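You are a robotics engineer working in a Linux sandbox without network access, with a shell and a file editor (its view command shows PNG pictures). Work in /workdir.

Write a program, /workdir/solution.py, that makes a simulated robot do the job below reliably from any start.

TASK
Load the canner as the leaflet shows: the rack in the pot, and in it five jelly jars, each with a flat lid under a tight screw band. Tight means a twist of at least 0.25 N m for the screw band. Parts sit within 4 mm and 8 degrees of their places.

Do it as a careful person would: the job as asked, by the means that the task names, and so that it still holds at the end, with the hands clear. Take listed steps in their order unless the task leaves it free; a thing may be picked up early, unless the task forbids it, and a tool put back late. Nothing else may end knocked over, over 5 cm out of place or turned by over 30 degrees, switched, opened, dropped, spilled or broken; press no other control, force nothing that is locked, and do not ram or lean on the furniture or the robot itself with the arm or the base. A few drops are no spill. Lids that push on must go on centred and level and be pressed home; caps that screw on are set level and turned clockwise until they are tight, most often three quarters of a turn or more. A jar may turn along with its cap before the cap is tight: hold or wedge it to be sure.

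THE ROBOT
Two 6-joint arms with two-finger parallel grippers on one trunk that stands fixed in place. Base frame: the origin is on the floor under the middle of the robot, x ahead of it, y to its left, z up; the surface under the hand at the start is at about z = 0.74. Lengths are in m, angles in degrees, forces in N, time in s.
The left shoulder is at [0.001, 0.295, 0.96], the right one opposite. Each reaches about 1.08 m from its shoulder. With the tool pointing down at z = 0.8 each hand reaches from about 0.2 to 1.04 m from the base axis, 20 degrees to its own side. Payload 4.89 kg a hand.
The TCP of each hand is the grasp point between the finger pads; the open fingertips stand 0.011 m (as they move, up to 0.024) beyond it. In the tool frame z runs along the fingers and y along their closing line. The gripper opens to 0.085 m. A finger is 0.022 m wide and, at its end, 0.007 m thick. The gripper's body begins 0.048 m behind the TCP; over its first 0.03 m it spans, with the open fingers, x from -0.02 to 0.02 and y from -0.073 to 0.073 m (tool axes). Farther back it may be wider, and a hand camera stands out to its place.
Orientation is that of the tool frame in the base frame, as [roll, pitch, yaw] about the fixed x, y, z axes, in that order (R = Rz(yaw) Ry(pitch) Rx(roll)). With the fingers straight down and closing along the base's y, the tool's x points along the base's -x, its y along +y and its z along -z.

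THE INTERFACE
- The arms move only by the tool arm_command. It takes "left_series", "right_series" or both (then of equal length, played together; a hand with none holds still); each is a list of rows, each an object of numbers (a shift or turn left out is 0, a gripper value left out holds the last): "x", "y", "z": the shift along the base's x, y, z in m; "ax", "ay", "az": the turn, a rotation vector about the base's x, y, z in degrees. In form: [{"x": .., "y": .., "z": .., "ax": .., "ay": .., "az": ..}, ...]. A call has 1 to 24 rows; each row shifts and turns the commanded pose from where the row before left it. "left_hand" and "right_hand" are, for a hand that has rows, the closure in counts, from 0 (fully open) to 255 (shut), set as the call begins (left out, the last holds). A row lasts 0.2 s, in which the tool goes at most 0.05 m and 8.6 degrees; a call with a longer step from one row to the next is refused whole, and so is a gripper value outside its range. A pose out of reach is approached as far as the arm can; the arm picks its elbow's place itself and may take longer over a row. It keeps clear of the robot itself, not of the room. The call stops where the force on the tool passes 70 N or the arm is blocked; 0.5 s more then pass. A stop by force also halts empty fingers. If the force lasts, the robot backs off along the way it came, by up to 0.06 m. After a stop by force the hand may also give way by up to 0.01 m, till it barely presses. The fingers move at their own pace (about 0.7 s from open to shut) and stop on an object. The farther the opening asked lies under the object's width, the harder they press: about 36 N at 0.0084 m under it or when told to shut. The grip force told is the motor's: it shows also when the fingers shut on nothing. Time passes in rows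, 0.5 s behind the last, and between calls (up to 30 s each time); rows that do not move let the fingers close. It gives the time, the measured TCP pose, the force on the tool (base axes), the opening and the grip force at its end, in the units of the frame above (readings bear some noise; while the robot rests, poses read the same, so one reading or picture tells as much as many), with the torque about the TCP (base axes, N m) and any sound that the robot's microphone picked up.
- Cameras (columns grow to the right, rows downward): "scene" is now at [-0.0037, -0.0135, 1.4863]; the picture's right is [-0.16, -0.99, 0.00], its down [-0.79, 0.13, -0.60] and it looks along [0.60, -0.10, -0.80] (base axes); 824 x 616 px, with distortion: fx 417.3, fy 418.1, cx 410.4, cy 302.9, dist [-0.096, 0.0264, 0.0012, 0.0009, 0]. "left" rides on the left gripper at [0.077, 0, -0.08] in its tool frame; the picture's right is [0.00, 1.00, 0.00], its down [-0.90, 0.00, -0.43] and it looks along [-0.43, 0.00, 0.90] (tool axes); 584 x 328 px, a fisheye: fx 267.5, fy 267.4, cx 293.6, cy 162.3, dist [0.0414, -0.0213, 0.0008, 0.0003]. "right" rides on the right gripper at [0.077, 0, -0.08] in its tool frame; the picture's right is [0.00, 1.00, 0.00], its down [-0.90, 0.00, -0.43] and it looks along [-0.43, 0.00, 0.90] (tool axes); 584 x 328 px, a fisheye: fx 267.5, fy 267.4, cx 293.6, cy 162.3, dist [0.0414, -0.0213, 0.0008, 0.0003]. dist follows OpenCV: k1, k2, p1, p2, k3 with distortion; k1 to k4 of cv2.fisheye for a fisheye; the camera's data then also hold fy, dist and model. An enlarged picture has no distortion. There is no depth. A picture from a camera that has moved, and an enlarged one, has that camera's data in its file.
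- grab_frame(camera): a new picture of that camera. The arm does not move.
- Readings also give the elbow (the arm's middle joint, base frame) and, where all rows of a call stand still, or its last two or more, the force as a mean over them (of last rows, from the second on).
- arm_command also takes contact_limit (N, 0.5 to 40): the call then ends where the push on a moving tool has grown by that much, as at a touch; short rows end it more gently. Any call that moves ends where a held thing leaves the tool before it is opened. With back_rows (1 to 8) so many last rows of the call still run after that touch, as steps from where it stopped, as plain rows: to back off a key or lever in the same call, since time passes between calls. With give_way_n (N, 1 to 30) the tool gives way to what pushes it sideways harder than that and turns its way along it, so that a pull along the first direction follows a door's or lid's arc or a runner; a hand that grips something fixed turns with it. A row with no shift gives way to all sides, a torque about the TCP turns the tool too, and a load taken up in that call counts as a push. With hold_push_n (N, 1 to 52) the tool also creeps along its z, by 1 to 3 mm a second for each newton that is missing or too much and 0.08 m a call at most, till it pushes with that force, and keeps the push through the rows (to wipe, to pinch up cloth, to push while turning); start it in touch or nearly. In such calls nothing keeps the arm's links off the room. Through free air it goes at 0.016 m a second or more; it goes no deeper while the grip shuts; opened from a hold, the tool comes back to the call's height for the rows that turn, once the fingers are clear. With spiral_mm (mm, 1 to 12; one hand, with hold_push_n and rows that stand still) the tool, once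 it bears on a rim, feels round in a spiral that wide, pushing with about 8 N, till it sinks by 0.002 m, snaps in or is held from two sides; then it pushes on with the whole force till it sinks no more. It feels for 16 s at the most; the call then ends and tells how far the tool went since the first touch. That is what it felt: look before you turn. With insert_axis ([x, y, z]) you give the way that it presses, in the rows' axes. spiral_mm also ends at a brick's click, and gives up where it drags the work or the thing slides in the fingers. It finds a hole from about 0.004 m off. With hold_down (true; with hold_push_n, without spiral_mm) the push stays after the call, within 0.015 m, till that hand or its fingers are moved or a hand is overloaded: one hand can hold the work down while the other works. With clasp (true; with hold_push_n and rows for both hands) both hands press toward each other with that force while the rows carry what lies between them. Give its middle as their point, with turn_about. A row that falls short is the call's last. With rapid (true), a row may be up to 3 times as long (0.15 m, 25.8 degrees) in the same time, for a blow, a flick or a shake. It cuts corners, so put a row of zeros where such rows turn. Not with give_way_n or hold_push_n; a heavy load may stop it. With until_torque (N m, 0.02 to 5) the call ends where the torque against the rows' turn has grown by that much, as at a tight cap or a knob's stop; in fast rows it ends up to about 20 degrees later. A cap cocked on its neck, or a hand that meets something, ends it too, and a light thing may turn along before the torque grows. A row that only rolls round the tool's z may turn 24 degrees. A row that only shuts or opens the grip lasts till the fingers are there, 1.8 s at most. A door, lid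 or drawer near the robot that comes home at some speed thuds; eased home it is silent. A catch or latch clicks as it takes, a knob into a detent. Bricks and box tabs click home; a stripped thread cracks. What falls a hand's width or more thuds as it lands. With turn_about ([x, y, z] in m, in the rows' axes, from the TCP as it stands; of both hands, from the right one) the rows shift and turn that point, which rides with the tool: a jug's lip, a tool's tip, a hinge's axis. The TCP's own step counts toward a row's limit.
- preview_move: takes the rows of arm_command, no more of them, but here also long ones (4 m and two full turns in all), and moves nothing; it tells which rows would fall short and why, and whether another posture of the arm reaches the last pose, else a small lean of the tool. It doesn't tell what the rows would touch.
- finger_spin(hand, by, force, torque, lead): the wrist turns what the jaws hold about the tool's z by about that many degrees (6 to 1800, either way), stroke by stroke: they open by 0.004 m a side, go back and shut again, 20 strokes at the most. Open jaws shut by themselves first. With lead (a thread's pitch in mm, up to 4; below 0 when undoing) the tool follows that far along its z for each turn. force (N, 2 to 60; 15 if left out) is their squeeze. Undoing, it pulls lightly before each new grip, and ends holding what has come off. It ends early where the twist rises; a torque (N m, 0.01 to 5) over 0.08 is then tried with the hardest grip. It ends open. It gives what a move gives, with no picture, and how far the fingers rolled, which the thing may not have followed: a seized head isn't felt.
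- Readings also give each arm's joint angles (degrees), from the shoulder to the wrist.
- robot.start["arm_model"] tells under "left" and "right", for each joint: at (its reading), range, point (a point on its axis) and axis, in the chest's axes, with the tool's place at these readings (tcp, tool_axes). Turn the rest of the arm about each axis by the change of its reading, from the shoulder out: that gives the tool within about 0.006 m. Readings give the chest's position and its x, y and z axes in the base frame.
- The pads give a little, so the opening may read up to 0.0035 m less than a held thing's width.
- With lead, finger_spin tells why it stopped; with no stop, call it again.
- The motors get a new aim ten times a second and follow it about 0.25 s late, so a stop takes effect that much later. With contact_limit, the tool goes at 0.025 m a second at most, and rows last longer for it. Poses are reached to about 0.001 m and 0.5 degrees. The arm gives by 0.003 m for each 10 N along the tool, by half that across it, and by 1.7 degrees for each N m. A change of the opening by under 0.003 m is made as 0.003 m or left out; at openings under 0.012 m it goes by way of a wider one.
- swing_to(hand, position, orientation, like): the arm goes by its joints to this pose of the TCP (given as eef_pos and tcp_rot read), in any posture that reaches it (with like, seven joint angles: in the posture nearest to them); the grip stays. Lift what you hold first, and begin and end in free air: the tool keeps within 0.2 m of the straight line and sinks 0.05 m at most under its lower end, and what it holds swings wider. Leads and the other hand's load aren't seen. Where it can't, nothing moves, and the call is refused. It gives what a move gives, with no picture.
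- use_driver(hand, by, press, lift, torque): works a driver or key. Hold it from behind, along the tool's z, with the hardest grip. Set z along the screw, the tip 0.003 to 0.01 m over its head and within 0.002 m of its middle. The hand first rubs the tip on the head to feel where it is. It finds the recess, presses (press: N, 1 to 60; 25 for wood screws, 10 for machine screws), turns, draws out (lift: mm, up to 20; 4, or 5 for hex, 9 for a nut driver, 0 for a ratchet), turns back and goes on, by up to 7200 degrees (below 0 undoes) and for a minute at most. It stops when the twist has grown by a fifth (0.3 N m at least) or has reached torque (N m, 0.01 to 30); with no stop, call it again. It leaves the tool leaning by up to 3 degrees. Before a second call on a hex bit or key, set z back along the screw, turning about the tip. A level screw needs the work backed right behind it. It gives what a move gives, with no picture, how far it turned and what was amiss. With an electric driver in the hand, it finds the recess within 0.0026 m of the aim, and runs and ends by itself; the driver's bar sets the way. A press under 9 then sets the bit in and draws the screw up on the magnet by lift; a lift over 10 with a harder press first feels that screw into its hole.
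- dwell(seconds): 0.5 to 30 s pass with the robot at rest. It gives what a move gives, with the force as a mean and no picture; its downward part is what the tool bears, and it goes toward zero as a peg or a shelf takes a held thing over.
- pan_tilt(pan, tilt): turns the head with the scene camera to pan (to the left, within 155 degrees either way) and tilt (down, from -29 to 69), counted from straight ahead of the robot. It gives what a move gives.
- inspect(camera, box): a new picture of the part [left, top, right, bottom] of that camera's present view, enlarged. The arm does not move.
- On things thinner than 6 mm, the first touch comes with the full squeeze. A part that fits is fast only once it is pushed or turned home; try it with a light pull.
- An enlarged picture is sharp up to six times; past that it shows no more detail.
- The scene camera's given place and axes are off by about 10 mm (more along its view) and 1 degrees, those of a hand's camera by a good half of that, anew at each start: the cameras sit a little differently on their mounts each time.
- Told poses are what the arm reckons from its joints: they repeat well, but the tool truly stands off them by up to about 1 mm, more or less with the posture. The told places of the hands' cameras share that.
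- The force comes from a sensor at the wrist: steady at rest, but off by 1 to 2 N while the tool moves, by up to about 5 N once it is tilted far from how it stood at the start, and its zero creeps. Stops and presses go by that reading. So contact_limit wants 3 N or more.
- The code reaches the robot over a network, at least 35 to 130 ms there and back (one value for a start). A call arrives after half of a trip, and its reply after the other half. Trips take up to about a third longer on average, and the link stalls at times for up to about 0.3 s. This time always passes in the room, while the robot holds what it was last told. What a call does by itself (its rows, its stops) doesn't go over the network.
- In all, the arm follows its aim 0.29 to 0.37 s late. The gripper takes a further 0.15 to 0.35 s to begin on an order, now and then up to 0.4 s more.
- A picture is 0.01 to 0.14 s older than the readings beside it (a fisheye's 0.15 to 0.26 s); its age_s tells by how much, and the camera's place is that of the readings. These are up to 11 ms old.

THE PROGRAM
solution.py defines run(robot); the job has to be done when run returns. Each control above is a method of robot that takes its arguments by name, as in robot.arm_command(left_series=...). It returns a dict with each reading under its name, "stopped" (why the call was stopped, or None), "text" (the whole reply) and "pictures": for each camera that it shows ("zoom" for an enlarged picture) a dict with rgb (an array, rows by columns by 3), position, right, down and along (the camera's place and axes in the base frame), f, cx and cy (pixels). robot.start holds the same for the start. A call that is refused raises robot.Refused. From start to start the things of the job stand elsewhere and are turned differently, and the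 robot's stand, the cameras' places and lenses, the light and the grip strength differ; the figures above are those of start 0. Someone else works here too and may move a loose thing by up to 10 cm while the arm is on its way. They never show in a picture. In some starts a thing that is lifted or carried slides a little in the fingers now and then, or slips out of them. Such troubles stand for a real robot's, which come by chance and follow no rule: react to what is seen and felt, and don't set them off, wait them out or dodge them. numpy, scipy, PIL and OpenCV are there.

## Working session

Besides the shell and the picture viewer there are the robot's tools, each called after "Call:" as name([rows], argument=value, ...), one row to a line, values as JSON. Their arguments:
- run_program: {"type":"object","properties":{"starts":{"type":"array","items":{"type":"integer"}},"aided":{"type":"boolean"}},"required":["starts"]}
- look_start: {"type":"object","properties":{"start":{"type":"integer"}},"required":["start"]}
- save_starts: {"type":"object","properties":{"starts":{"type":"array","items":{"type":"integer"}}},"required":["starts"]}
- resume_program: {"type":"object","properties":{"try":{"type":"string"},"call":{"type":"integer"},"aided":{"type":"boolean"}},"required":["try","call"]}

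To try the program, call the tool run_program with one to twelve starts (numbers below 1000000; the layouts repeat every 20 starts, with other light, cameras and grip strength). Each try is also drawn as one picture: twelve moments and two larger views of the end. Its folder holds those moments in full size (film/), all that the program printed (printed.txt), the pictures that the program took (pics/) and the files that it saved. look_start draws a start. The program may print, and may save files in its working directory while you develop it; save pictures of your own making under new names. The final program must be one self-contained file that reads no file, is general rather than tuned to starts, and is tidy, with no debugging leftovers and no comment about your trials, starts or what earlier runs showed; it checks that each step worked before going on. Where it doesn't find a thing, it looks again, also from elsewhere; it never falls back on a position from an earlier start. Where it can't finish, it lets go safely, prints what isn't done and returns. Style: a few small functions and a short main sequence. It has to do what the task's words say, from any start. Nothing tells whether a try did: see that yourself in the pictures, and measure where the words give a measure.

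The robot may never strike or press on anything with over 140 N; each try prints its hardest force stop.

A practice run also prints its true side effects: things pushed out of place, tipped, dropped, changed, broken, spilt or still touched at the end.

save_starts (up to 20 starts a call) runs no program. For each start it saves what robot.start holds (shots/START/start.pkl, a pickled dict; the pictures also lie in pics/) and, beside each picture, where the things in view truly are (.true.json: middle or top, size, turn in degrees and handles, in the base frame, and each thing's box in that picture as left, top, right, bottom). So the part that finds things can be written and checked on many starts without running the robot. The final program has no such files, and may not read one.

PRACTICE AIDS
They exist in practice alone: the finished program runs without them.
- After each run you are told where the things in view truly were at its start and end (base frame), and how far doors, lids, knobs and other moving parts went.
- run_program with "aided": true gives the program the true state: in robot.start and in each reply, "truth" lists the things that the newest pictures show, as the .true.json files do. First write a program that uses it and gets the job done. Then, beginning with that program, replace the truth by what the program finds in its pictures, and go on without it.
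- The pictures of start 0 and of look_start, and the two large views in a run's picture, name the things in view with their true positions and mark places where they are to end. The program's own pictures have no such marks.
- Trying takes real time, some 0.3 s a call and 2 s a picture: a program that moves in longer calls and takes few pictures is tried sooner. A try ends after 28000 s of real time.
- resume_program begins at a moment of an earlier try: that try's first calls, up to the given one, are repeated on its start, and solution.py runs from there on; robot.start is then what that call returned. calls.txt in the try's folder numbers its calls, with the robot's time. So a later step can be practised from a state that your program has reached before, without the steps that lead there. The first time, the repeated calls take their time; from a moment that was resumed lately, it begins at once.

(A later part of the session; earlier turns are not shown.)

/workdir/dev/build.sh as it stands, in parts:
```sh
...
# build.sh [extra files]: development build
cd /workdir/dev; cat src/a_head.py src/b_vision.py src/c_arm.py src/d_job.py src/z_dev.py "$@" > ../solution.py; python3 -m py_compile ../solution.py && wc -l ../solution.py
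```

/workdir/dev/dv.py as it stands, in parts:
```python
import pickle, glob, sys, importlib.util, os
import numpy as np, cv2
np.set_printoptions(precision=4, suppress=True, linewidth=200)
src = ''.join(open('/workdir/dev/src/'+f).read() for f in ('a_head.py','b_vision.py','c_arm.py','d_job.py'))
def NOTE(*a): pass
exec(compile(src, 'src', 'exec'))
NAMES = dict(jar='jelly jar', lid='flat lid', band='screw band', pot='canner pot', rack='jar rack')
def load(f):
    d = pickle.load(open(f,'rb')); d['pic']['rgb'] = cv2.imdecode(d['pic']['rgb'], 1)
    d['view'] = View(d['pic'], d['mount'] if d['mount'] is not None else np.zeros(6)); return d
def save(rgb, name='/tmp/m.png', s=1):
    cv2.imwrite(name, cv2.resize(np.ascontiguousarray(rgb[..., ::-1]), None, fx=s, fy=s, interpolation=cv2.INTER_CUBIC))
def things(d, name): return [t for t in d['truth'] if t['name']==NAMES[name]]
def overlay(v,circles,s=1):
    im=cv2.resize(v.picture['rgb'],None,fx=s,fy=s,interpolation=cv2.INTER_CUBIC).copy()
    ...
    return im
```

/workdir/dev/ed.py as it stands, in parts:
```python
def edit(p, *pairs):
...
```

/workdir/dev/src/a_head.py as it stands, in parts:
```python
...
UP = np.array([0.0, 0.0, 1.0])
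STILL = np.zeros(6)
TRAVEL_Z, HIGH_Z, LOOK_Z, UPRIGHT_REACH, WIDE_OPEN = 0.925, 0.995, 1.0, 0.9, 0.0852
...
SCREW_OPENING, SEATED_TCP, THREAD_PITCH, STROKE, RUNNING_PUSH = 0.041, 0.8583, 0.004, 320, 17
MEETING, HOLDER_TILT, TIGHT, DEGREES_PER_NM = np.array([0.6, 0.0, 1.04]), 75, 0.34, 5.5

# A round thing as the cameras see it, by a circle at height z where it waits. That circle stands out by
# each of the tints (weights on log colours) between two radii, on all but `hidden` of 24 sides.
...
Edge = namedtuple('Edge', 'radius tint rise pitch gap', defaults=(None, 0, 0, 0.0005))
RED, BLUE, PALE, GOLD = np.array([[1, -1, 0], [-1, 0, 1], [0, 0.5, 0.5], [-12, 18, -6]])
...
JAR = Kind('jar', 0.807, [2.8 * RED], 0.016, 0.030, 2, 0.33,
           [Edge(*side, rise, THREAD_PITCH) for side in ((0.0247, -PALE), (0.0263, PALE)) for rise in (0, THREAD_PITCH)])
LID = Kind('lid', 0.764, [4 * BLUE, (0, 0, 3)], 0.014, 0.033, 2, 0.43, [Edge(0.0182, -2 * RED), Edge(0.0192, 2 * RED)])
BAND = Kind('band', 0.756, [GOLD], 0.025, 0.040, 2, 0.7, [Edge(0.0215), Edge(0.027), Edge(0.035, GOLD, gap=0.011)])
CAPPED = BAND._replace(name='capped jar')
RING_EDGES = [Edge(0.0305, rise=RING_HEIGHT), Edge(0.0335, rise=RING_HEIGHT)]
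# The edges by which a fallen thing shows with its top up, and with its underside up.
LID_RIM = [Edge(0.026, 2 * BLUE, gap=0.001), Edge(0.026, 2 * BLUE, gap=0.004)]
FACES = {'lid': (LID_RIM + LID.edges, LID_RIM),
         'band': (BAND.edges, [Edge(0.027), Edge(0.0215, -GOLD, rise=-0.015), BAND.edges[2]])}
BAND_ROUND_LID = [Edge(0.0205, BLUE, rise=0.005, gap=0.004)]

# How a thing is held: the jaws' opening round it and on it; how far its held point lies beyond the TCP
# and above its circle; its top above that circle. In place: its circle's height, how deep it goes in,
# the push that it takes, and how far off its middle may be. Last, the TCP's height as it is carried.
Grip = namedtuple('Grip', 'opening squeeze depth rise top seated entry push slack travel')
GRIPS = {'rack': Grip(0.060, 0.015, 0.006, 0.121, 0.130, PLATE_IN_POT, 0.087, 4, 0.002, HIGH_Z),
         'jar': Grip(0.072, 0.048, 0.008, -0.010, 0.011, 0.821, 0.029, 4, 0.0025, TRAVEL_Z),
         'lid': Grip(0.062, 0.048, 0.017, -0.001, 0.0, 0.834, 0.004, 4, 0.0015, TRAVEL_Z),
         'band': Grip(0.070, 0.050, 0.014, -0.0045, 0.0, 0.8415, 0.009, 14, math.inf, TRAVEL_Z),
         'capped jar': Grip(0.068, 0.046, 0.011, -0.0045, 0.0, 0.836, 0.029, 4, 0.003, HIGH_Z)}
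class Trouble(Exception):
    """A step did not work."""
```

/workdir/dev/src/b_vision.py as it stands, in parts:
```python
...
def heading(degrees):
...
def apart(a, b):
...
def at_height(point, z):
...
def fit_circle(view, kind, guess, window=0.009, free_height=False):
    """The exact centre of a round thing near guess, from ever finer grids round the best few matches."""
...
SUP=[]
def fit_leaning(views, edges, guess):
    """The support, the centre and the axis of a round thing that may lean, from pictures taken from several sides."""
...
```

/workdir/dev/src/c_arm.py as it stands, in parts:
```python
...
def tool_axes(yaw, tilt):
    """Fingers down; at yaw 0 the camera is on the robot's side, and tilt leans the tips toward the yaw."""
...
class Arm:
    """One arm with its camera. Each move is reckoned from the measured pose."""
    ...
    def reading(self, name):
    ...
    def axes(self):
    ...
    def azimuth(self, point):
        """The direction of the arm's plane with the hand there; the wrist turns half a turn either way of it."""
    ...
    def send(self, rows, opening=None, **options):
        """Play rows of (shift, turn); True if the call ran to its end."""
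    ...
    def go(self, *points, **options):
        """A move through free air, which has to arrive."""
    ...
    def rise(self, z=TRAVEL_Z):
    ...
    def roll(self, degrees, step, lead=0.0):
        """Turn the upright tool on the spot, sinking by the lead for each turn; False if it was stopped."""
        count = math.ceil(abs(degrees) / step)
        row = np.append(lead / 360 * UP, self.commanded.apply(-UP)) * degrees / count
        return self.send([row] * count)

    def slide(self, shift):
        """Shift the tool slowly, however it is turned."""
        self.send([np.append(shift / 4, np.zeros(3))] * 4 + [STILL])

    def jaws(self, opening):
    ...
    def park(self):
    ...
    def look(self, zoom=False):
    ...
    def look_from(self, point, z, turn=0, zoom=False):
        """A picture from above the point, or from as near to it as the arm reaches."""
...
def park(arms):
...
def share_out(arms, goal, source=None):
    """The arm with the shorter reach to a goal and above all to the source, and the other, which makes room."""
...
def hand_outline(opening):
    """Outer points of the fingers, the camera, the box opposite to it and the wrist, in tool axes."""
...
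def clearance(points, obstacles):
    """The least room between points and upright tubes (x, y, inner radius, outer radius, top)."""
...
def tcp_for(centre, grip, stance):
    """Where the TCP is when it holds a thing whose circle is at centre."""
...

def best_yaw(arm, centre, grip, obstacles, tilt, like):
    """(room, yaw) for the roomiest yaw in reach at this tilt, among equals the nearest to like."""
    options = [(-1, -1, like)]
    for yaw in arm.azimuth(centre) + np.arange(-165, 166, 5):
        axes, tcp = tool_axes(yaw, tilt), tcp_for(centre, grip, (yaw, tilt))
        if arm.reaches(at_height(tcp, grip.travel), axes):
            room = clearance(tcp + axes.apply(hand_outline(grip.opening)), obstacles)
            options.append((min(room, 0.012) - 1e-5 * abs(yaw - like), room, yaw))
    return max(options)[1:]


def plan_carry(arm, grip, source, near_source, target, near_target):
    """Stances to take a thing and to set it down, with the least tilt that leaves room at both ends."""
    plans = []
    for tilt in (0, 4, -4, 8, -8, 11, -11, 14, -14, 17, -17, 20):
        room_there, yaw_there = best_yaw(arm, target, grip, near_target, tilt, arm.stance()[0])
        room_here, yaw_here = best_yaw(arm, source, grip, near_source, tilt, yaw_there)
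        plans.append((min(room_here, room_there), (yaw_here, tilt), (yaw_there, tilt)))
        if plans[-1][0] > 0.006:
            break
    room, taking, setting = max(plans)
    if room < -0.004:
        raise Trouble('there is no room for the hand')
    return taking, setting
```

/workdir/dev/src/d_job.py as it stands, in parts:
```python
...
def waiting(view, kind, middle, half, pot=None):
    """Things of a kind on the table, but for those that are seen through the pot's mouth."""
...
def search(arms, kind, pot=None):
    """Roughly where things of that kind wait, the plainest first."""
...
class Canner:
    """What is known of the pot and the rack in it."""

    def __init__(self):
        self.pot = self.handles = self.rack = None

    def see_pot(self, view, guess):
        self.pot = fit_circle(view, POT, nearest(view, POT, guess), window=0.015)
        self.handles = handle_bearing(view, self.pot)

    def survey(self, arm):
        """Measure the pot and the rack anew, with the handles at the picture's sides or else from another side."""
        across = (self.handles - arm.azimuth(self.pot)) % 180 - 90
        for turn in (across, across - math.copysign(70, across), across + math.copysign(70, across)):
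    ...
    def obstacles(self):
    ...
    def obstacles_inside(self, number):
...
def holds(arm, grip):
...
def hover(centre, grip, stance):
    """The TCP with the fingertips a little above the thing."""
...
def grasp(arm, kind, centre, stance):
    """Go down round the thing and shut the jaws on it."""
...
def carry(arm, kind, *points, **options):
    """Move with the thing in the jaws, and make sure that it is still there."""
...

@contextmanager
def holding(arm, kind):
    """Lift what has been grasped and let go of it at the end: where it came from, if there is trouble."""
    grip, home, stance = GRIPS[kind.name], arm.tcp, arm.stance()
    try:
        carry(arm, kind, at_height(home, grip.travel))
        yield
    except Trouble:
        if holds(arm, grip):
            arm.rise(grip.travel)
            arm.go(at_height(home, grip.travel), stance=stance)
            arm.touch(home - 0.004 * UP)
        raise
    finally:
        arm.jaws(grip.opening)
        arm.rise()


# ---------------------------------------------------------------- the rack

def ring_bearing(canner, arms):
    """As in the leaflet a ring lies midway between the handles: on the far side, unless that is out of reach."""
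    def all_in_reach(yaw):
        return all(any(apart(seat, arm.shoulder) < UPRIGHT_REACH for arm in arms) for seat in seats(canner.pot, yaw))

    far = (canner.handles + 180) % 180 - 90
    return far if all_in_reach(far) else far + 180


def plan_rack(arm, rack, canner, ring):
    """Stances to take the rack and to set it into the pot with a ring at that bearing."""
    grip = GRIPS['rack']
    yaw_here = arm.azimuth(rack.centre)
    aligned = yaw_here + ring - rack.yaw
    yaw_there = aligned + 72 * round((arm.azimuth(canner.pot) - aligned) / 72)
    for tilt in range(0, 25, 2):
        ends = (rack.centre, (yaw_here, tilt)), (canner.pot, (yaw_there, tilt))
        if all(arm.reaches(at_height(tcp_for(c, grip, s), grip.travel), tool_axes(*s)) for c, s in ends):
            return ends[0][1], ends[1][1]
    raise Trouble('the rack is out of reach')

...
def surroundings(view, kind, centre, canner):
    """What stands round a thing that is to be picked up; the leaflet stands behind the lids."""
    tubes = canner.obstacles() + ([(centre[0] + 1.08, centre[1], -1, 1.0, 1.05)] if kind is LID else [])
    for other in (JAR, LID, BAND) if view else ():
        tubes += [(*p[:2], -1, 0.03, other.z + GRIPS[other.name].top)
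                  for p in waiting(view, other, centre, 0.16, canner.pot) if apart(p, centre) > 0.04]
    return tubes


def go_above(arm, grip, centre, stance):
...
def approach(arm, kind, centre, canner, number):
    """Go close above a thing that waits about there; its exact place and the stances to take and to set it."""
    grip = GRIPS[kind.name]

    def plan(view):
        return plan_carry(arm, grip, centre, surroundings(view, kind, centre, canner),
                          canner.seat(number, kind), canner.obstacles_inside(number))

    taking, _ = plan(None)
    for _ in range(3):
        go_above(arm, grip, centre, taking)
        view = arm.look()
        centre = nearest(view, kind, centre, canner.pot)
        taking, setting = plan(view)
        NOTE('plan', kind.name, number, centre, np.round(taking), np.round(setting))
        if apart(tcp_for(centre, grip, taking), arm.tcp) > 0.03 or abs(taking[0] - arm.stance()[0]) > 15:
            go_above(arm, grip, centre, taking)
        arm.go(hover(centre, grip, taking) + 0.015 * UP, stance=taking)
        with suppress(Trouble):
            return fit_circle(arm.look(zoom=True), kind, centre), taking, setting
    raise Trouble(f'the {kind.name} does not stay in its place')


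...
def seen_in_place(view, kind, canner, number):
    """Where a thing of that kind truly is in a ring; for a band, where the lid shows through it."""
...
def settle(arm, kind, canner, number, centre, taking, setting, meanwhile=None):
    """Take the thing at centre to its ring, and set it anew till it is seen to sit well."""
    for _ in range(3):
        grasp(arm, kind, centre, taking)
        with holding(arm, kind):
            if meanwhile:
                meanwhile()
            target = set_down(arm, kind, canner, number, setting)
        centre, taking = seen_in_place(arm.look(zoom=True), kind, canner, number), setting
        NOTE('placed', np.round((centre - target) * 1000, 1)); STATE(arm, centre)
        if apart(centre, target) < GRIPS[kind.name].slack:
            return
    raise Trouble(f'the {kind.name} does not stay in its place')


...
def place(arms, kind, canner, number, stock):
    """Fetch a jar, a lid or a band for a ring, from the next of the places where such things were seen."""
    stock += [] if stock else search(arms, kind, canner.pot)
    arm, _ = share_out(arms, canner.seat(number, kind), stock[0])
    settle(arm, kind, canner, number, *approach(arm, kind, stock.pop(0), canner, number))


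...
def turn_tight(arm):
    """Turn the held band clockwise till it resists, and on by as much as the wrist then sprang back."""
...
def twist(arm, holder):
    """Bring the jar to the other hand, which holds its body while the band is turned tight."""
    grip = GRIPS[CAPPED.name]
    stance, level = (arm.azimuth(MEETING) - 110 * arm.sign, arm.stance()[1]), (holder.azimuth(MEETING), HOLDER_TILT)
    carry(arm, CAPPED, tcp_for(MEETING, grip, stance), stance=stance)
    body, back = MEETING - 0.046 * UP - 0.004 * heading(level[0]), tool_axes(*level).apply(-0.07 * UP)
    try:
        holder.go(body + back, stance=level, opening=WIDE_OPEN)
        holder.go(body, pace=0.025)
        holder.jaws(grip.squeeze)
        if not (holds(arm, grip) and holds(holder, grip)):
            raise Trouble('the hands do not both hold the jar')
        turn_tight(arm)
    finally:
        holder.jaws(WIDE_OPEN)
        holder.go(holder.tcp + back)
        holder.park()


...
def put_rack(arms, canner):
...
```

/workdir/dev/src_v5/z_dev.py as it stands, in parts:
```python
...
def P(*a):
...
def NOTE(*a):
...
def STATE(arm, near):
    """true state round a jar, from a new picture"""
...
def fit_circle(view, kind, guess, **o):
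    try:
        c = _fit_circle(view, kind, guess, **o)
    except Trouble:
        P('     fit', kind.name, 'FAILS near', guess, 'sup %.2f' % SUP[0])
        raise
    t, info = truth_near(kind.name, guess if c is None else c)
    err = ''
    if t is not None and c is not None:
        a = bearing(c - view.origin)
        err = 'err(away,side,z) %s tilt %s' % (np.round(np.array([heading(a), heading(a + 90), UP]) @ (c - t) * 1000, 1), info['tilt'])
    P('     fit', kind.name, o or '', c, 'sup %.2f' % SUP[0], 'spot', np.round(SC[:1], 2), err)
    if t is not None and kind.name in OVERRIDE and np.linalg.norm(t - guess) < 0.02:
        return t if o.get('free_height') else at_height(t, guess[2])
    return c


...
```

View /tmp/m.png

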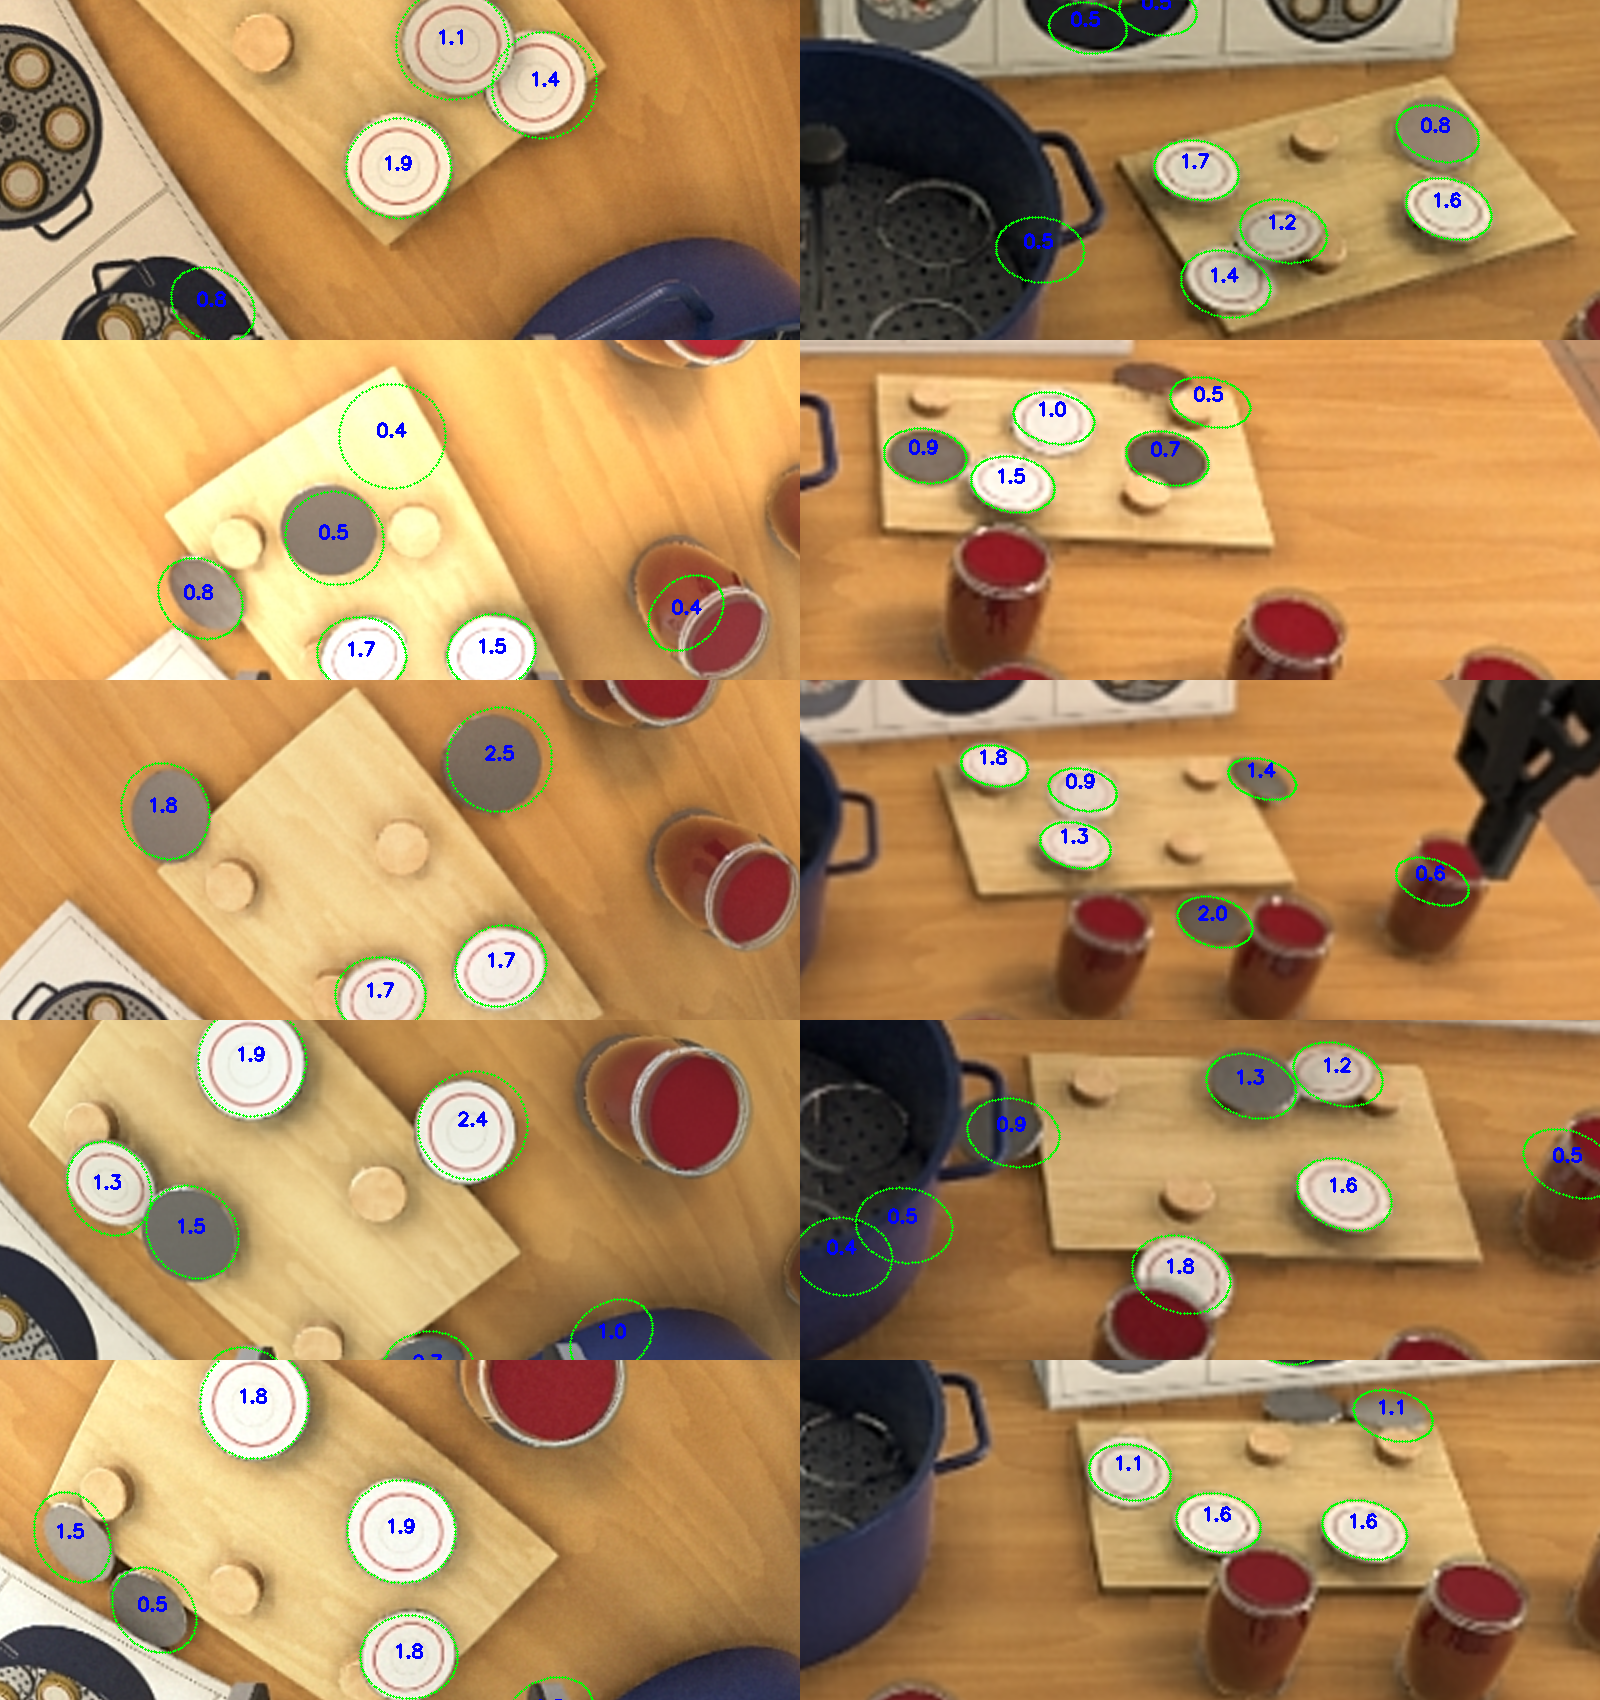

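```bash
cd /workdir/dev; for k in lid band; do echo $k; grep -h -A1 "insp.*approach" ../runs/02[4-6]*/log.txt | grep "fit $k" | grep -o "sup [0-9.]*" | sort | uniq -c | awk '{printf "%s:%s ", $3,$1}'; echo; done; cat > c7.py <<'E'
from dv import *
import dv
cases=[]
for run in sorted(glob.glob('../runs/026*')):
    L=open(run+'/log.txt').read().split('\n')
    for i,l in enumerate(L):
        if l.startswith('DROP band'):
            n=[int(x.split()[0]) for x in L[i:i+12] if 'PIC' in x and 'insp' in x][:2]
            if len(n)==2: cases.append((run,n))
G=BAND.edges[2]
V={'a':[Edge(0.027),Edge(0.029),Edge(0.0215,-GOLD,rise=-0.015),G._replace(rise=-0.008)],
   'b':[Edge(0.027),Edge(0.0215,-GOLD,rise=-0.015),G._replace(rise=-0.008)],
   'c':[Edge(0.027),Edge(0.029),Edge(0.0215,rise=-0.015),Edge(0.0215,-GOLD,rise=-0.015,gap=0.003)]}
T={'a':BAND.edges[:2]+[G._replace(rise=-0.008)],'b':BAND.edges[:2]+[Edge(0.0215,-GOLD,gap=0.003)]}
for run,n in cases:
    ds=[load(run+'/v%04d.pkl'%k) for k in n]; views=[d['view'] for d in ds]
    g=waiting(views[0],BAND,np.array(ds[0]['p']),0.09)[0]
    out=[]
    for v in views:
        fit_circle(v,BAND._replace(plain=0),g); out.append('%.2f'%dv.SUP[0])
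    for k,e in [*T.items(),*V.items()]:
        s,c,a=fit_leaning(views,e,g); out.append('| %s %.2f %2.0f° %.1f'%(k,s,np.degrees(np.arccos(a[2])),(c[2]-0.756)*1000))
    print(run[-7:],n[0],*out)
E
python3 c7.py
```

```text
lid
0.30:13 0.31:2 0.35:1 0.36:2 0.46:1 0.98:1 0.99:5 1.00:54 
band
0.17:1 0.22:1 0.60:1 0.61:9 0.62:4 0.63:1 0.68:1 0.70:1 0.71:1 0.83:2 0.84:4 0.85:5 0.86:4 0.87:8 0.88:11 0.89:5 0.90:5 0.91:3 0.92:3 0.93:2 0.94:2 0.95:1 0.97:1 
_start0 84 0.61 0.62 | a 0.66 19° 1.0 | b 0.66  1° -13.1 | a 0.76  6° 1.6 | b 0.88  4° 1.2 | c 0.67  4° 1.5
_start0 101 0.62 0.63 | a 0.66 20° 0.4 | b 0.66  1° -13.8 | a 0.75  3° 1.0 | b 0.87  4° 0.7 | c 0.66  4° -0.1
_start0 117 0.83 0.93 | a 0.80  1° 0.9 | b 0.80  1° -1.5 | a 0.64 29° -1.7 | b 0.72 22° 5.1 | c 0.60 34° -0.4
_start0 135 0.86 0.97 | a 0.87  1° 0.5 | b 0.87  3° -0.2 | a 0.65 18° -7.4 | b 0.73  4° 12.7 | c 0.61 32° -5.2
start12 83 0.59 0.63 | a 0.66  7° 0.0 | b 0.68  5° -13.2 | a 0.78  4° 0.6 | b 0.88  5° 0.7 | c 0.68  3° 0.1
start12 100 0.84 0.82 | a 0.77  1° 1.3 | b 0.77  2° 1.0 | a 0.63 27° 4.1 | b 0.74 24° 5.0 | c 0.57 30° 4.4
start12 117 0.83 0.86 | a 0.76  4° -0.6 | b 0.78  4° 0.2 | a 0.62 18° -3.8 | b 0.71 17° 5.9 | c 0.59  7° 13.8
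start12 133 0.83 0.80 | a 0.75  3° -0.3 | b 0.76  3° -0.4 | a 0.63 11° 1.4 | b 0.72 26° 3.5 | c 0.58 16° 3.7
start17 84 0.62 0.63 | a 0.66  5° 0.1 | b 0.69  4° -14.0 | a 0.78  4° -0.2 | b 0.88  5° 0.0 | c 0.69  1° -0.3
start17 101 0.85 0.86 | a 0.84  1° -0.5 | b 0.83  1° -0.5 | a 0.64  8° 0.6 | b 0.73 24° 5.6 | c 0.60 31° 2.2
start17 117 0.95 0.64 | a 0.70  1° -0.7 | b 0.76  2° -0.7 | a 0.56 38° -5.5 | b 0.62 33° -9.2 | c 0.59 37° -0.5
start17 134 0.91 0.79 | a 0.81  1° -0.3 | b 0.82  1° -0.4 | a 0.62 19° 4.0 | b 0.71  8° 4.1 | c 0.59 30° 2.4
_start2 85 0.59 0.59 | a 0.65  7° 0.2 | b 0.65  3° -13.4 | a 0.77  6° 0.7 | b 0.89  5° 0.7 | c 0.66  2° 0.8
_start2 102 0.83 0.87 | a 0.85  0° 0.7 | b 0.85  0° 0.7 | a 0.62 20° -5.1 | b 0.72  7° 11.9 | c 0.58 33° 0.6
_start2 118 0.60 0.60 | a 0.67  8° 1.0 | b 0.66  3° -13.2 | a 0.80  0° 0.3 | b 0.91  6° 0.8 | c 0.71  0° 0.3
_start2 135 0.86 0.73 | a 0.71  2° -0.6 | b 0.75  2° -0.9 | a 0.58 29° -11.3 | b 0.67 40° 1.3 | c 0.58 44° -2.8
_start4 84 0.61 0.64 | a 0.69 14° 0.4 | b 0.75  1° -13.5 | a 0.83  1° 0.4 | b 0.90  0° 0.4 | c 0.78  0° 0.4
_start4 101 0.61 0.62 | a 0.70  1° -13.4 | b 0.73  0° -13.9 | a 0.82  0° 0.2 | b 0.90  1° 0.4 | c 0.77  1° 0.1
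_start4 117 0.92 0.96 | a 0.94  1° 0.5 | b 0.94  1° 0.6 | a 0.65 20° -5.4 | b 0.71 33° 0.7 | c 0.60 32° 3.6
_start4 134 0.93 0.97 | a 0.94  1° 0.8 | b 0.94  1° 0.6 | a 0.66 30° -1.5 | b 0.73 30° -1.8 | c 0.61 32° 2.4
_start6 89 0.59 0.61 | a 0.66  6° 1.0 | b 0.68  1° -13.2 | a 0.82  1° 0.5 | b 0.91  6° 1.2 | c 0.74  0° 0.4
_start6 107 0.92 0.84 | a 0.85  1° 0.3 | b 0.86  1° 0.3 | a 0.60 30° 1.2 | b 0.70 13° 9.9 | c 0.58  8° 13.8
_start6 124 0.84 0.97 | a 0.87  1° 0.6 | b 0.89  1° 0.5 | a 0.64 29° -0.6 | b 0.71  7° 10.8 | c 0.60  7° 14.1
_start6 142 0.91 0.80 | a 0.84  1° 0.6 | b 0.86  1° 0.7 | a 0.59 30° 2.0 | b 0.71 21° 3.9 | c 0.58 33° 4.3
```

```bash
cd /workdir/dev; cat > /tmp/e.py <<'E'
import sys; sys.path.insert(0,'/workdir/dev')
from ed import edit
edit('a_head.py',
("""# The edges by which a fallen thing shows with its top up, and with its underside up.
LID_RIM = [Edge(0.026, 2 * BLUE, gap=0.001), Edge(0.026, 2 * BLUE, gap=0.004)]
FACES = {'lid': (LID_RIM + LID.edges, LID_RIM),
         'band': (BAND.edges, [Edge(0.027), Edge(0.0215, -GOLD, rise=-0.015), BAND.edges[2]])}
BAND_ROUND_LID = [Edge(0.0205, BLUE, rise=0.005, gap=0.004)]
""","""BAND_ROUND_LID = [Edge(0.0205, BLUE, rise=0.005, gap=0.004)]

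# A thing that has fallen: the tint that it has on both faces, its thickness, the edges of its top and
# of its underside, and the ratio of their supports below which it lies upside down.
Fallen = namedtuple('Fallen', 'tint thickness top underside ratio')
LID_RIM, SKIRT = [Edge(0.026, 2 * BLUE, gap=gap) for gap in (0.001, 0.004)], [Edge(0.035, GOLD, -0.008, gap=0.011)]
FALLEN = {'lid': Fallen(10 * BLUE, 0.002, LID_RIM + LID.edges, LID_RIM, 0.68),
          'band': Fallen(GOLD, 0.016, SKIRT + BAND.edges[:2],
                         SKIRT + [Edge(0.027), Edge(0.029), Edge(0.0215, -GOLD, rise=-0.015)], 1.0)}
"""))
edit('c_arm.py',
('''        """Turn the upright tool on the spot, sinking by the lead for each turn; False if it was stopped."""
        count = math.ceil(abs(degrees) / step)
''','''        """Turn the tool round its own axis, sinking by the lead for each turn; False if it was stopped."""
        count = int(abs(degrees) / step) + 1
'''),
('''    def slide(self, shift):''','''    def wind(self, angle):
        """Roll the tool till the wrist's last joint stands at that angle."""
        self.roll(angle - self.reading('joint angles')[-1], 22)

    def slide(self, shift):'''),
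('''def best_yaw(arm, centre, grip, obstacles, tilt, like):
    """(room, yaw) for the roomiest yaw in reach at this tilt, among equals the nearest to like."""''',
'''def best_yaw(arm, centre, grip, obstacles, tilt, like, axis):
    """(room, yaw) for the roomiest yaw in reach that is square to the thing's axis, among equals the nearest to like."""'''),
('''            room = clearance(tcp + axes.apply(hand_outline(grip.opening)), obstacles)
            options.append((min(room, 0.012) - 1e-5 * abs(yaw - like), room, yaw))''',
'''            room, skew = clearance(tcp + axes.apply(hand_outline(grip.opening)), obstacles), axis @ heading(yaw + 90)
            options.append((min(room, 0.012) - 0.05 * abs(skew) - 1e-5 * abs(yaw - like), room, yaw))'''),
("def plan_carry(arm, grip, source, near_source, target, near_target):","def plan_carry(arm, grip, source, near_source, target, near_target, axis=UP):"),
("near_target, tilt, arm.stance()[0])","near_target, tilt, arm.stance()[0], axis)"),
("near_source, tilt, yaw_there)","near_source, tilt, yaw_there, axis)"),
)
edit('d_job.py',
('''    """What is known of the pot and the rack in it."""

    def __init__(self):
        self.pot = self.handles = self.rack = None
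''','''    """What is known of the pot, of the rack in it, and of the pegs that lids were taken from."""

    def __init__(self):
        self.pot = self.handles = self.rack = None
        self.pegs = []
'''),
('''# ---------------------------------------------------------------- the rack
''','''@contextmanager
def held_by(holder, arm, kind, point, tilt, wound=0):
    """The other hand comes from the side and holds the thing, too, with its TCP at that point."""
    grip, stance = GRIPS[kind.name], (holder.azimuth(MEETING), tilt)
    back = tool_axes(*stance).apply(-0.075 * UP)
    holder.go(point + back, stance=stance, opening=WIDE_OPEN)
    holder.wind(wound)
    try:
        holder.slide(point - holder.tcp)
        holder.jaws(grip.squeeze)
        if not (holds(arm, grip) and holds(holder, grip)):
            raise Trouble(f'the hands do not both hold the {kind.name}')
        yield
    finally:
        holder.jaws(WIDE_OPEN)
        holder.slide(back)
        holder.wind(0)
        holder.park()


def take_anew(arm, holder, kind, level, upside_down, tilt):
    """Give a thing that is level at the first tilt to the other hand, to be turned top up, and take it at the second."""
    grip, ahead = GRIPS[kind.name], holder.azimuth(MEETING)
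    yaw, middle = ahead - 90 * arm.sign, MEETING - FALLEN[kind.name].thickness / 2 * UP
    giving, taking = (yaw, level + (180 - HALF_TURN) * upside_down), (yaw, tilt)
    carry(arm, kind, tcp_for(MEETING, grip, giving), stance=giving)
    with held_by(holder, arm, kind, middle - 0.012 * heading(ahead), 90, -HALF_TURN * arm.sign * upside_down):
        arm.jaws(grip.opening)
        arm.slide(arm.axes.apply(-0.04 * UP))
        arm.go(tcp_for(MEETING, grip, taking) + 0.1 * UP, stance=taking)
        holder.wind(0)
        arm.go(hover(MEETING, grip, taking) + 0.015 * UP)
        centre = MEETING
        with suppress(Trouble):
            centre = fit_circle(arm.look(zoom=True), kind, MEETING, free_height=True)
        STATE(arm, centre)
        grasp(arm, kind, centre, taking)


# ---------------------------------------------------------------- the rack
'''),
('''    tubes = canner.obstacles() + ([(centre[0] + 1.08, centre[1], -1, 1.0, 1.05)] if kind is LID else [])
''','''    tubes = canner.obstacles() + [(*peg[:2], -1, 0.016, LID.z) for peg in canner.pegs]
    tubes += [(centre[0] + 1.08, centre[1], -1, 1.0, 1.05)] if kind is LID else []
'''),
('''    """Go close above a thing that waits about there; its exact place and the stances to take and to set it."""
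    grip = GRIPS[kind.name]
''','''    """Go close above a thing that waits about there; its exact place and the stances to take and to set it."""
    grip, upright = GRIPS[kind.name], kind if kind is JAR else kind._replace(plain=0.75)
'''),
('''            return fit_circle(arm.look(zoom=True), kind, centre), taking, setting
    raise Trouble(f'the {kind.name} does not stay in its place')
''','''            centre = fit_circle(arm.look(zoom=True), upright, centre)
            canner.pegs += [centre] if kind is LID else []
            return centre, taking, setting
    raise Trouble(f'the {kind.name} does not stay in its place')


def find_fallen(arm, kind, guesses):
    """The centre and the axis of the first thing that is truly there, and whether it lies upside down."""
    fallen = FALLEN[kind.name]
    for guess in guesses:
        views = [arm.look_from(guess, 0.87, turn, zoom=True) for turn in (-50, 50)]
        top, underside = (fit_leaning(views, edges, guess) for edges in (fallen.top, fallen.underside))
        upside_down = top[0] < fallen.ratio * underside[0]
        support, centre, axis = underside if upside_down else top
        NOTE('fallen', guess, '%.2f %.2f' % (top[0], underside[0]), centre, 'lean %.0f' % math.degrees(math.acos(axis[2])), upside_down)
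        if support > 0.68:
            return centre, axis, upside_down
    raise Trouble(f'the {kind.name} is not to be found')


def approach_fallen(arm, holder, kind, near, canner, number):
    """The same for a lid or a band that lies askew or upside down near there, and the step that puts it right."""
    grip, seat, inside = GRIPS[kind.name], canner.seat(number, kind), canner.obstacles_inside(number)
    view, any_face = arm.look_from(near, LOOK_Z), kind._replace(z=BAND.z, tints=[FALLEN[kind.name].tint])
    centre, axis, upside_down = find_fallen(arm, kind, waiting(view, any_face, near, 0.16, canner.pot)[:4])
    centre, around = centre + 0.018 * at_height(axis, 0), surroundings(view, kind, centre, canner)
    taking, _ = plan_carry(arm, grip, centre, around, centre, around, axis)
    setting, _ = plan_carry(arm, grip, seat, inside, seat, inside)
    NOTE('plan fallen', np.round(taking), np.round(setting))
    level = taking[1] + math.degrees(math.asin(axis @ heading(taking[0])))
    go_above(arm, grip, centre, taking)
    return centre, taking, setting, lambda: take_anew(arm, holder, kind, level, upside_down, setting[1])
'''),
('''        centre, taking = seen_in_place(arm.look(zoom=True), kind, canner, number), setting
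''','''        centre, taking, meanwhile = seen_in_place(arm.look(zoom=True), kind, canner, number), setting, None
'''),
('''    """Fetch a jar, a lid or a band for a ring, from the next of the places where such things were seen."""
    stock += [] if stock else search(arms, kind, canner.pot)
    arm, _ = share_out(arms, canner.seat(number, kind), stock[0])
    settle(arm, kind, canner, number, *approach(arm, kind, stock.pop(0), canner, number))
''','''    """Fetch a thing for a ring from the next place in stock; if it is lost on the way, its place is looked at last."""
    stock += [] if stock else search(arms, kind, canner.pot)
    guess = stock.pop(0)
    arm, holder = share_out(arms, canner.seat(number, kind), guess)
    try:
        centre, *plan = approach(arm, kind, guess, canner, number)
    except Trouble:
        if kind is JAR:
            raise
        centre, *plan = approach_fallen(arm, holder, kind, guess, canner, number)
    stock.append(centre)
    settle(arm, kind, canner, number, centre, *plan)
    stock.pop()
'''),
('''    stance, level = (arm.azimuth(MEETING) - 110 * arm.sign, arm.stance()[1]), (holder.azimuth(MEETING), HOLDER_TILT)
    carry(arm, CAPPED, tcp_for(MEETING, grip, stance), stance=stance)
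    body, back = MEETING - 0.046 * UP - 0.004 * heading(level[0]), tool_axes(*level).apply(-0.07 * UP)
    try:
        holder.go(body + back, stance=level, opening=WIDE_OPEN)
        holder.go(body, pace=0.025)
        holder.jaws(grip.squeeze)
        if not (holds(arm, grip) and holds(holder, grip)):
            raise Trouble('the hands do not both hold the jar')
        turn_tight(arm)
    finally:
        holder.jaws(WIDE_OPEN)
        holder.go(holder.tcp + back)
        holder.park()
''','''    stance = arm.azimuth(MEETING) - 110 * arm.sign, arm.stance()[1]
    carry(arm, CAPPED, tcp_for(MEETING, grip, stance), stance=stance)
    with held_by(holder, arm, CAPPED, MEETING - 0.046 * UP - 0.004 * heading(holder.azimuth(MEETING)), HOLDER_TILT):
        turn_tight(arm)
'''))
edit('a_head.py',("MEETING, HOLDER_TILT, TIGHT, DEGREES_PER_NM = np.array([0.6, 0.0, 1.04]), 75, 0.34, 5.5\n",
"MEETING, HOLDER_TILT, TIGHT, DEGREES_PER_NM = np.array([0.6, 0.0, 1.04]), 75, 0.34, 5.5\nHALF_TURN = 172\n"))
E
python3 /tmp/e.py
cat > x6.py <<'E'


def recover(arms, kind, canner, guess):
    grip = GRIPS[kind.name]
    arm, holder = share_out(arms, guess)
    number = min(range(5), key=lambda k: apart(canner.seat(k, kind), arm.shoulder))
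    try:
        centre, *plan = approach(arm, kind, guess, canner, number)
    except Trouble as e:
        P('   approach', e)
        centre, *plan = approach_fallen(arm, holder, kind, guess, canner, number)
    grasp(arm, kind, centre, plan[0])
    carry(arm, kind, at_height(arm.tcp, TRAVEL_Z))
    if len(plan) > 2:
        plan[2]()
    stance, target = plan[1], canner.seat(number, kind)
    offset = target - tcp_for(target, grip, stance)
    carry(arm, kind, at_height(target - offset, TRAVEL_Z), stance=stance)
    try:
        held = fit_circle(arm.look(zoom=True), kind, arm.tcp + offset - 0.002 * UP, free_height=True) - arm.tcp
        P('RESULT', kind.name, 'fallen' if len(plan) > 2 else 'plain', np.round((held - offset) * 1000, 1), 'sup %.2f' % SUP[0])
    finally:
        arm.go(at_height(arm.tcp, 0.87))
        arm.jaws(grip.opening)
        arm.rise()


def experiment(robot):
    arms, canner = (Arm(robot, 'left'), Arm(robot, 'right')), Canner()
    put_rack(arms, canner)
    rng = np.random.default_rng(int(canner.pot[0] * 1e4))
    for kind in (LID, BAND):
        grip = GRIPS[kind.name]
        places = search(arms, kind, canner.pot)[:5 if kind is LID else 1]
        origins = []
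        for n, guess in enumerate(places):
            try:
                arm, holder = share_out(arms, guess)
                number = min(range(5), key=lambda k: apart(canner.seat(k, kind), arm.shoulder))
                centre, taking, setting = approach(arm, kind, guess, canner, number)
                origins.append(centre)
                grasp(arm, kind, centre, taking)
                home = arm.tcp
                if kind is BAND:
                    arm.rise()
                    take_anew(arm, holder, kind, taking[1], True, taking[1])
                    arm.go(at_height(home, TRAVEL_Z), stance=taking)
                    arm.go(home + 0.01 * UP)
                    arm.jaws(grip.opening)
                else:
                    arm.go(home + rng.uniform(0.05, 0.13) * UP + np.append(rng.normal(0, 0.005, 2), 0))
                    arm.send([np.append(0.02 * UP + np.append(rng.normal(0, 0.003, 2), 0), np.zeros(3))] * 2 + [STILL], grip.opening)
                arm.rise()
            except Trouble as e:
                P('TROUBLE in setup', e)
                origins.append(guess)
        for guess in origins[:5]:
            try:
                recover(arms, kind, canner, guess)
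            except Trouble as e:
                P('TROUBLE', e)
                for a in arms:
                    a.jaws(grip.opening)
                with suppress(Trouble):
                    park(arms)
    park(arms)
E
sed -i 's/^def STATE(arm, near):\n//' src/z_dev.py; ./build.sh x6.py
```

```text
1250 ../solution.py
```

```bash
cd /workdir/dev; ls; wc -l src/*; cat x6.py
```

```text
b1.py
b10.py
b2.py
b3.py
b4.py
b5.py
b6.py
b7.py
b8.py
b9.py
build.sh
c1.py
c2.py
c3.py
c4.py
c5.py
c6.py
c7.py
cam0.py
cases.pkl
dv.py
e1.py
e2.py
e3.py
ed.py
fm.py
g1.py
g2.py
g3.py
g4.py
g5.py
h3.py
l1.py
l2.py
l3.py
l4.py
l5.py
l6.py
l7.py
l8.py
lg.sh
lib0.py
mont.py
src
src_v1
src_v2
src_v3
src_v4
src_v5
t1.py
t2.py
t3.py
t4.py
t5.py
x1.py
x2.py
x3.py
x4.py
x5.py
x6.py
   62 src/a_head.py
  202 src/b_vision.py
  211 src/c_arm.py
  555 src/d_job.py
  154 src/z_dev.py
 1184 total


def recover(arms, kind, canner, guess):
    grip = GRIPS[kind.name]
    arm, holder = share_out(arms, guess)
    number = min(range(5), key=lambda k: apart(canner.seat(k, kind), arm.shoulder))
    try:
        centre, *plan = approach(arm, kind, guess, canner, number)
    except Trouble as e:
        P('   approach', e)
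        centre, *plan = approach_fallen(arm, holder, kind, guess, canner, number)
    grasp(arm, kind, centre, plan[0])
    carry(arm, kind, at_height(arm.tcp, TRAVEL_Z))
    if len(plan) > 2:
        plan[2]()
    stance, target = plan[1], canner.seat(number, kind)
    offset = target - tcp_for(target, grip, stance)
    carry(arm, kind, at_height(target - offset, TRAVEL_Z), stance=stance)
    try:
        held = fit_circle(arm.look(zoom=True), kind, arm.tcp + offset - 0.002 * UP, free_height=True) - arm.tcp
        P('RESULT', kind.name, 'fallen' if len(plan) > 2 else 'plain', np.round((held - offset) * 1000, 1), 'sup %.2f' % SUP[0])
    finally:
        arm.go(at_height(arm.tcp, 0.87))
        arm.jaws(grip.opening)
        arm.rise()


def experiment(robot):
    arms, canner = (Arm(robot, 'left'), Arm(robot, 'right')), Canner()
    put_rack(arms, canner)
    rng = np.random.default_rng(int(canner.pot[0] * 1e4))
    for kind in (LID, BAND):
        grip = GRIPS[kind.name]
        places = search(arms, kind, canner.pot)[:5 if kind is LID else 1]
        origins = []
        for n, guess in enumerate(places):
            try:
                arm, holder = share_out(arms, guess)
                number = min(range(5), key=lambda k: apart(canner.seat(k, kind), arm.shoulder))
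                centre, taking, setting = approach(arm, kind, guess, canner, number)
                origins.append(centre)
                grasp(arm, kind, centre, taking)
                home = arm.tcp
                if kind is BAND:
                    arm.rise()
                    take_anew(arm, holder, kind, taking[1], True, taking[1])
                    arm.go(at_height(home, TRAVEL_Z), stance=taking)
                    arm.go(home + 0.01 * UP)
                    arm.jaws(grip.opening)
                else:
                    arm.go(home + rng.uniform(0.05, 0.13) * UP + np.append(rng.normal(0, 0.005, 2), 0))
                    arm.send([np.append(0.02 * UP + np.append(rng.normal(0, 0.003, 2), 0), np.zeros(3))] * 2 + [STILL], grip.opening)
                arm.rise()
            except Trouble as e:
                P('TROUBLE in setup', e)
                origins.append(guess)
        for guess in origins[:5]:
            try:
                recover(arms, kind, canner, guess)
            except Trouble as e:
                P('TROUBLE', e)
                for a in arms:
                    a.jaws(grip.opening)
                with suppress(Trouble):
                    park(arms)
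    park(arms)
```

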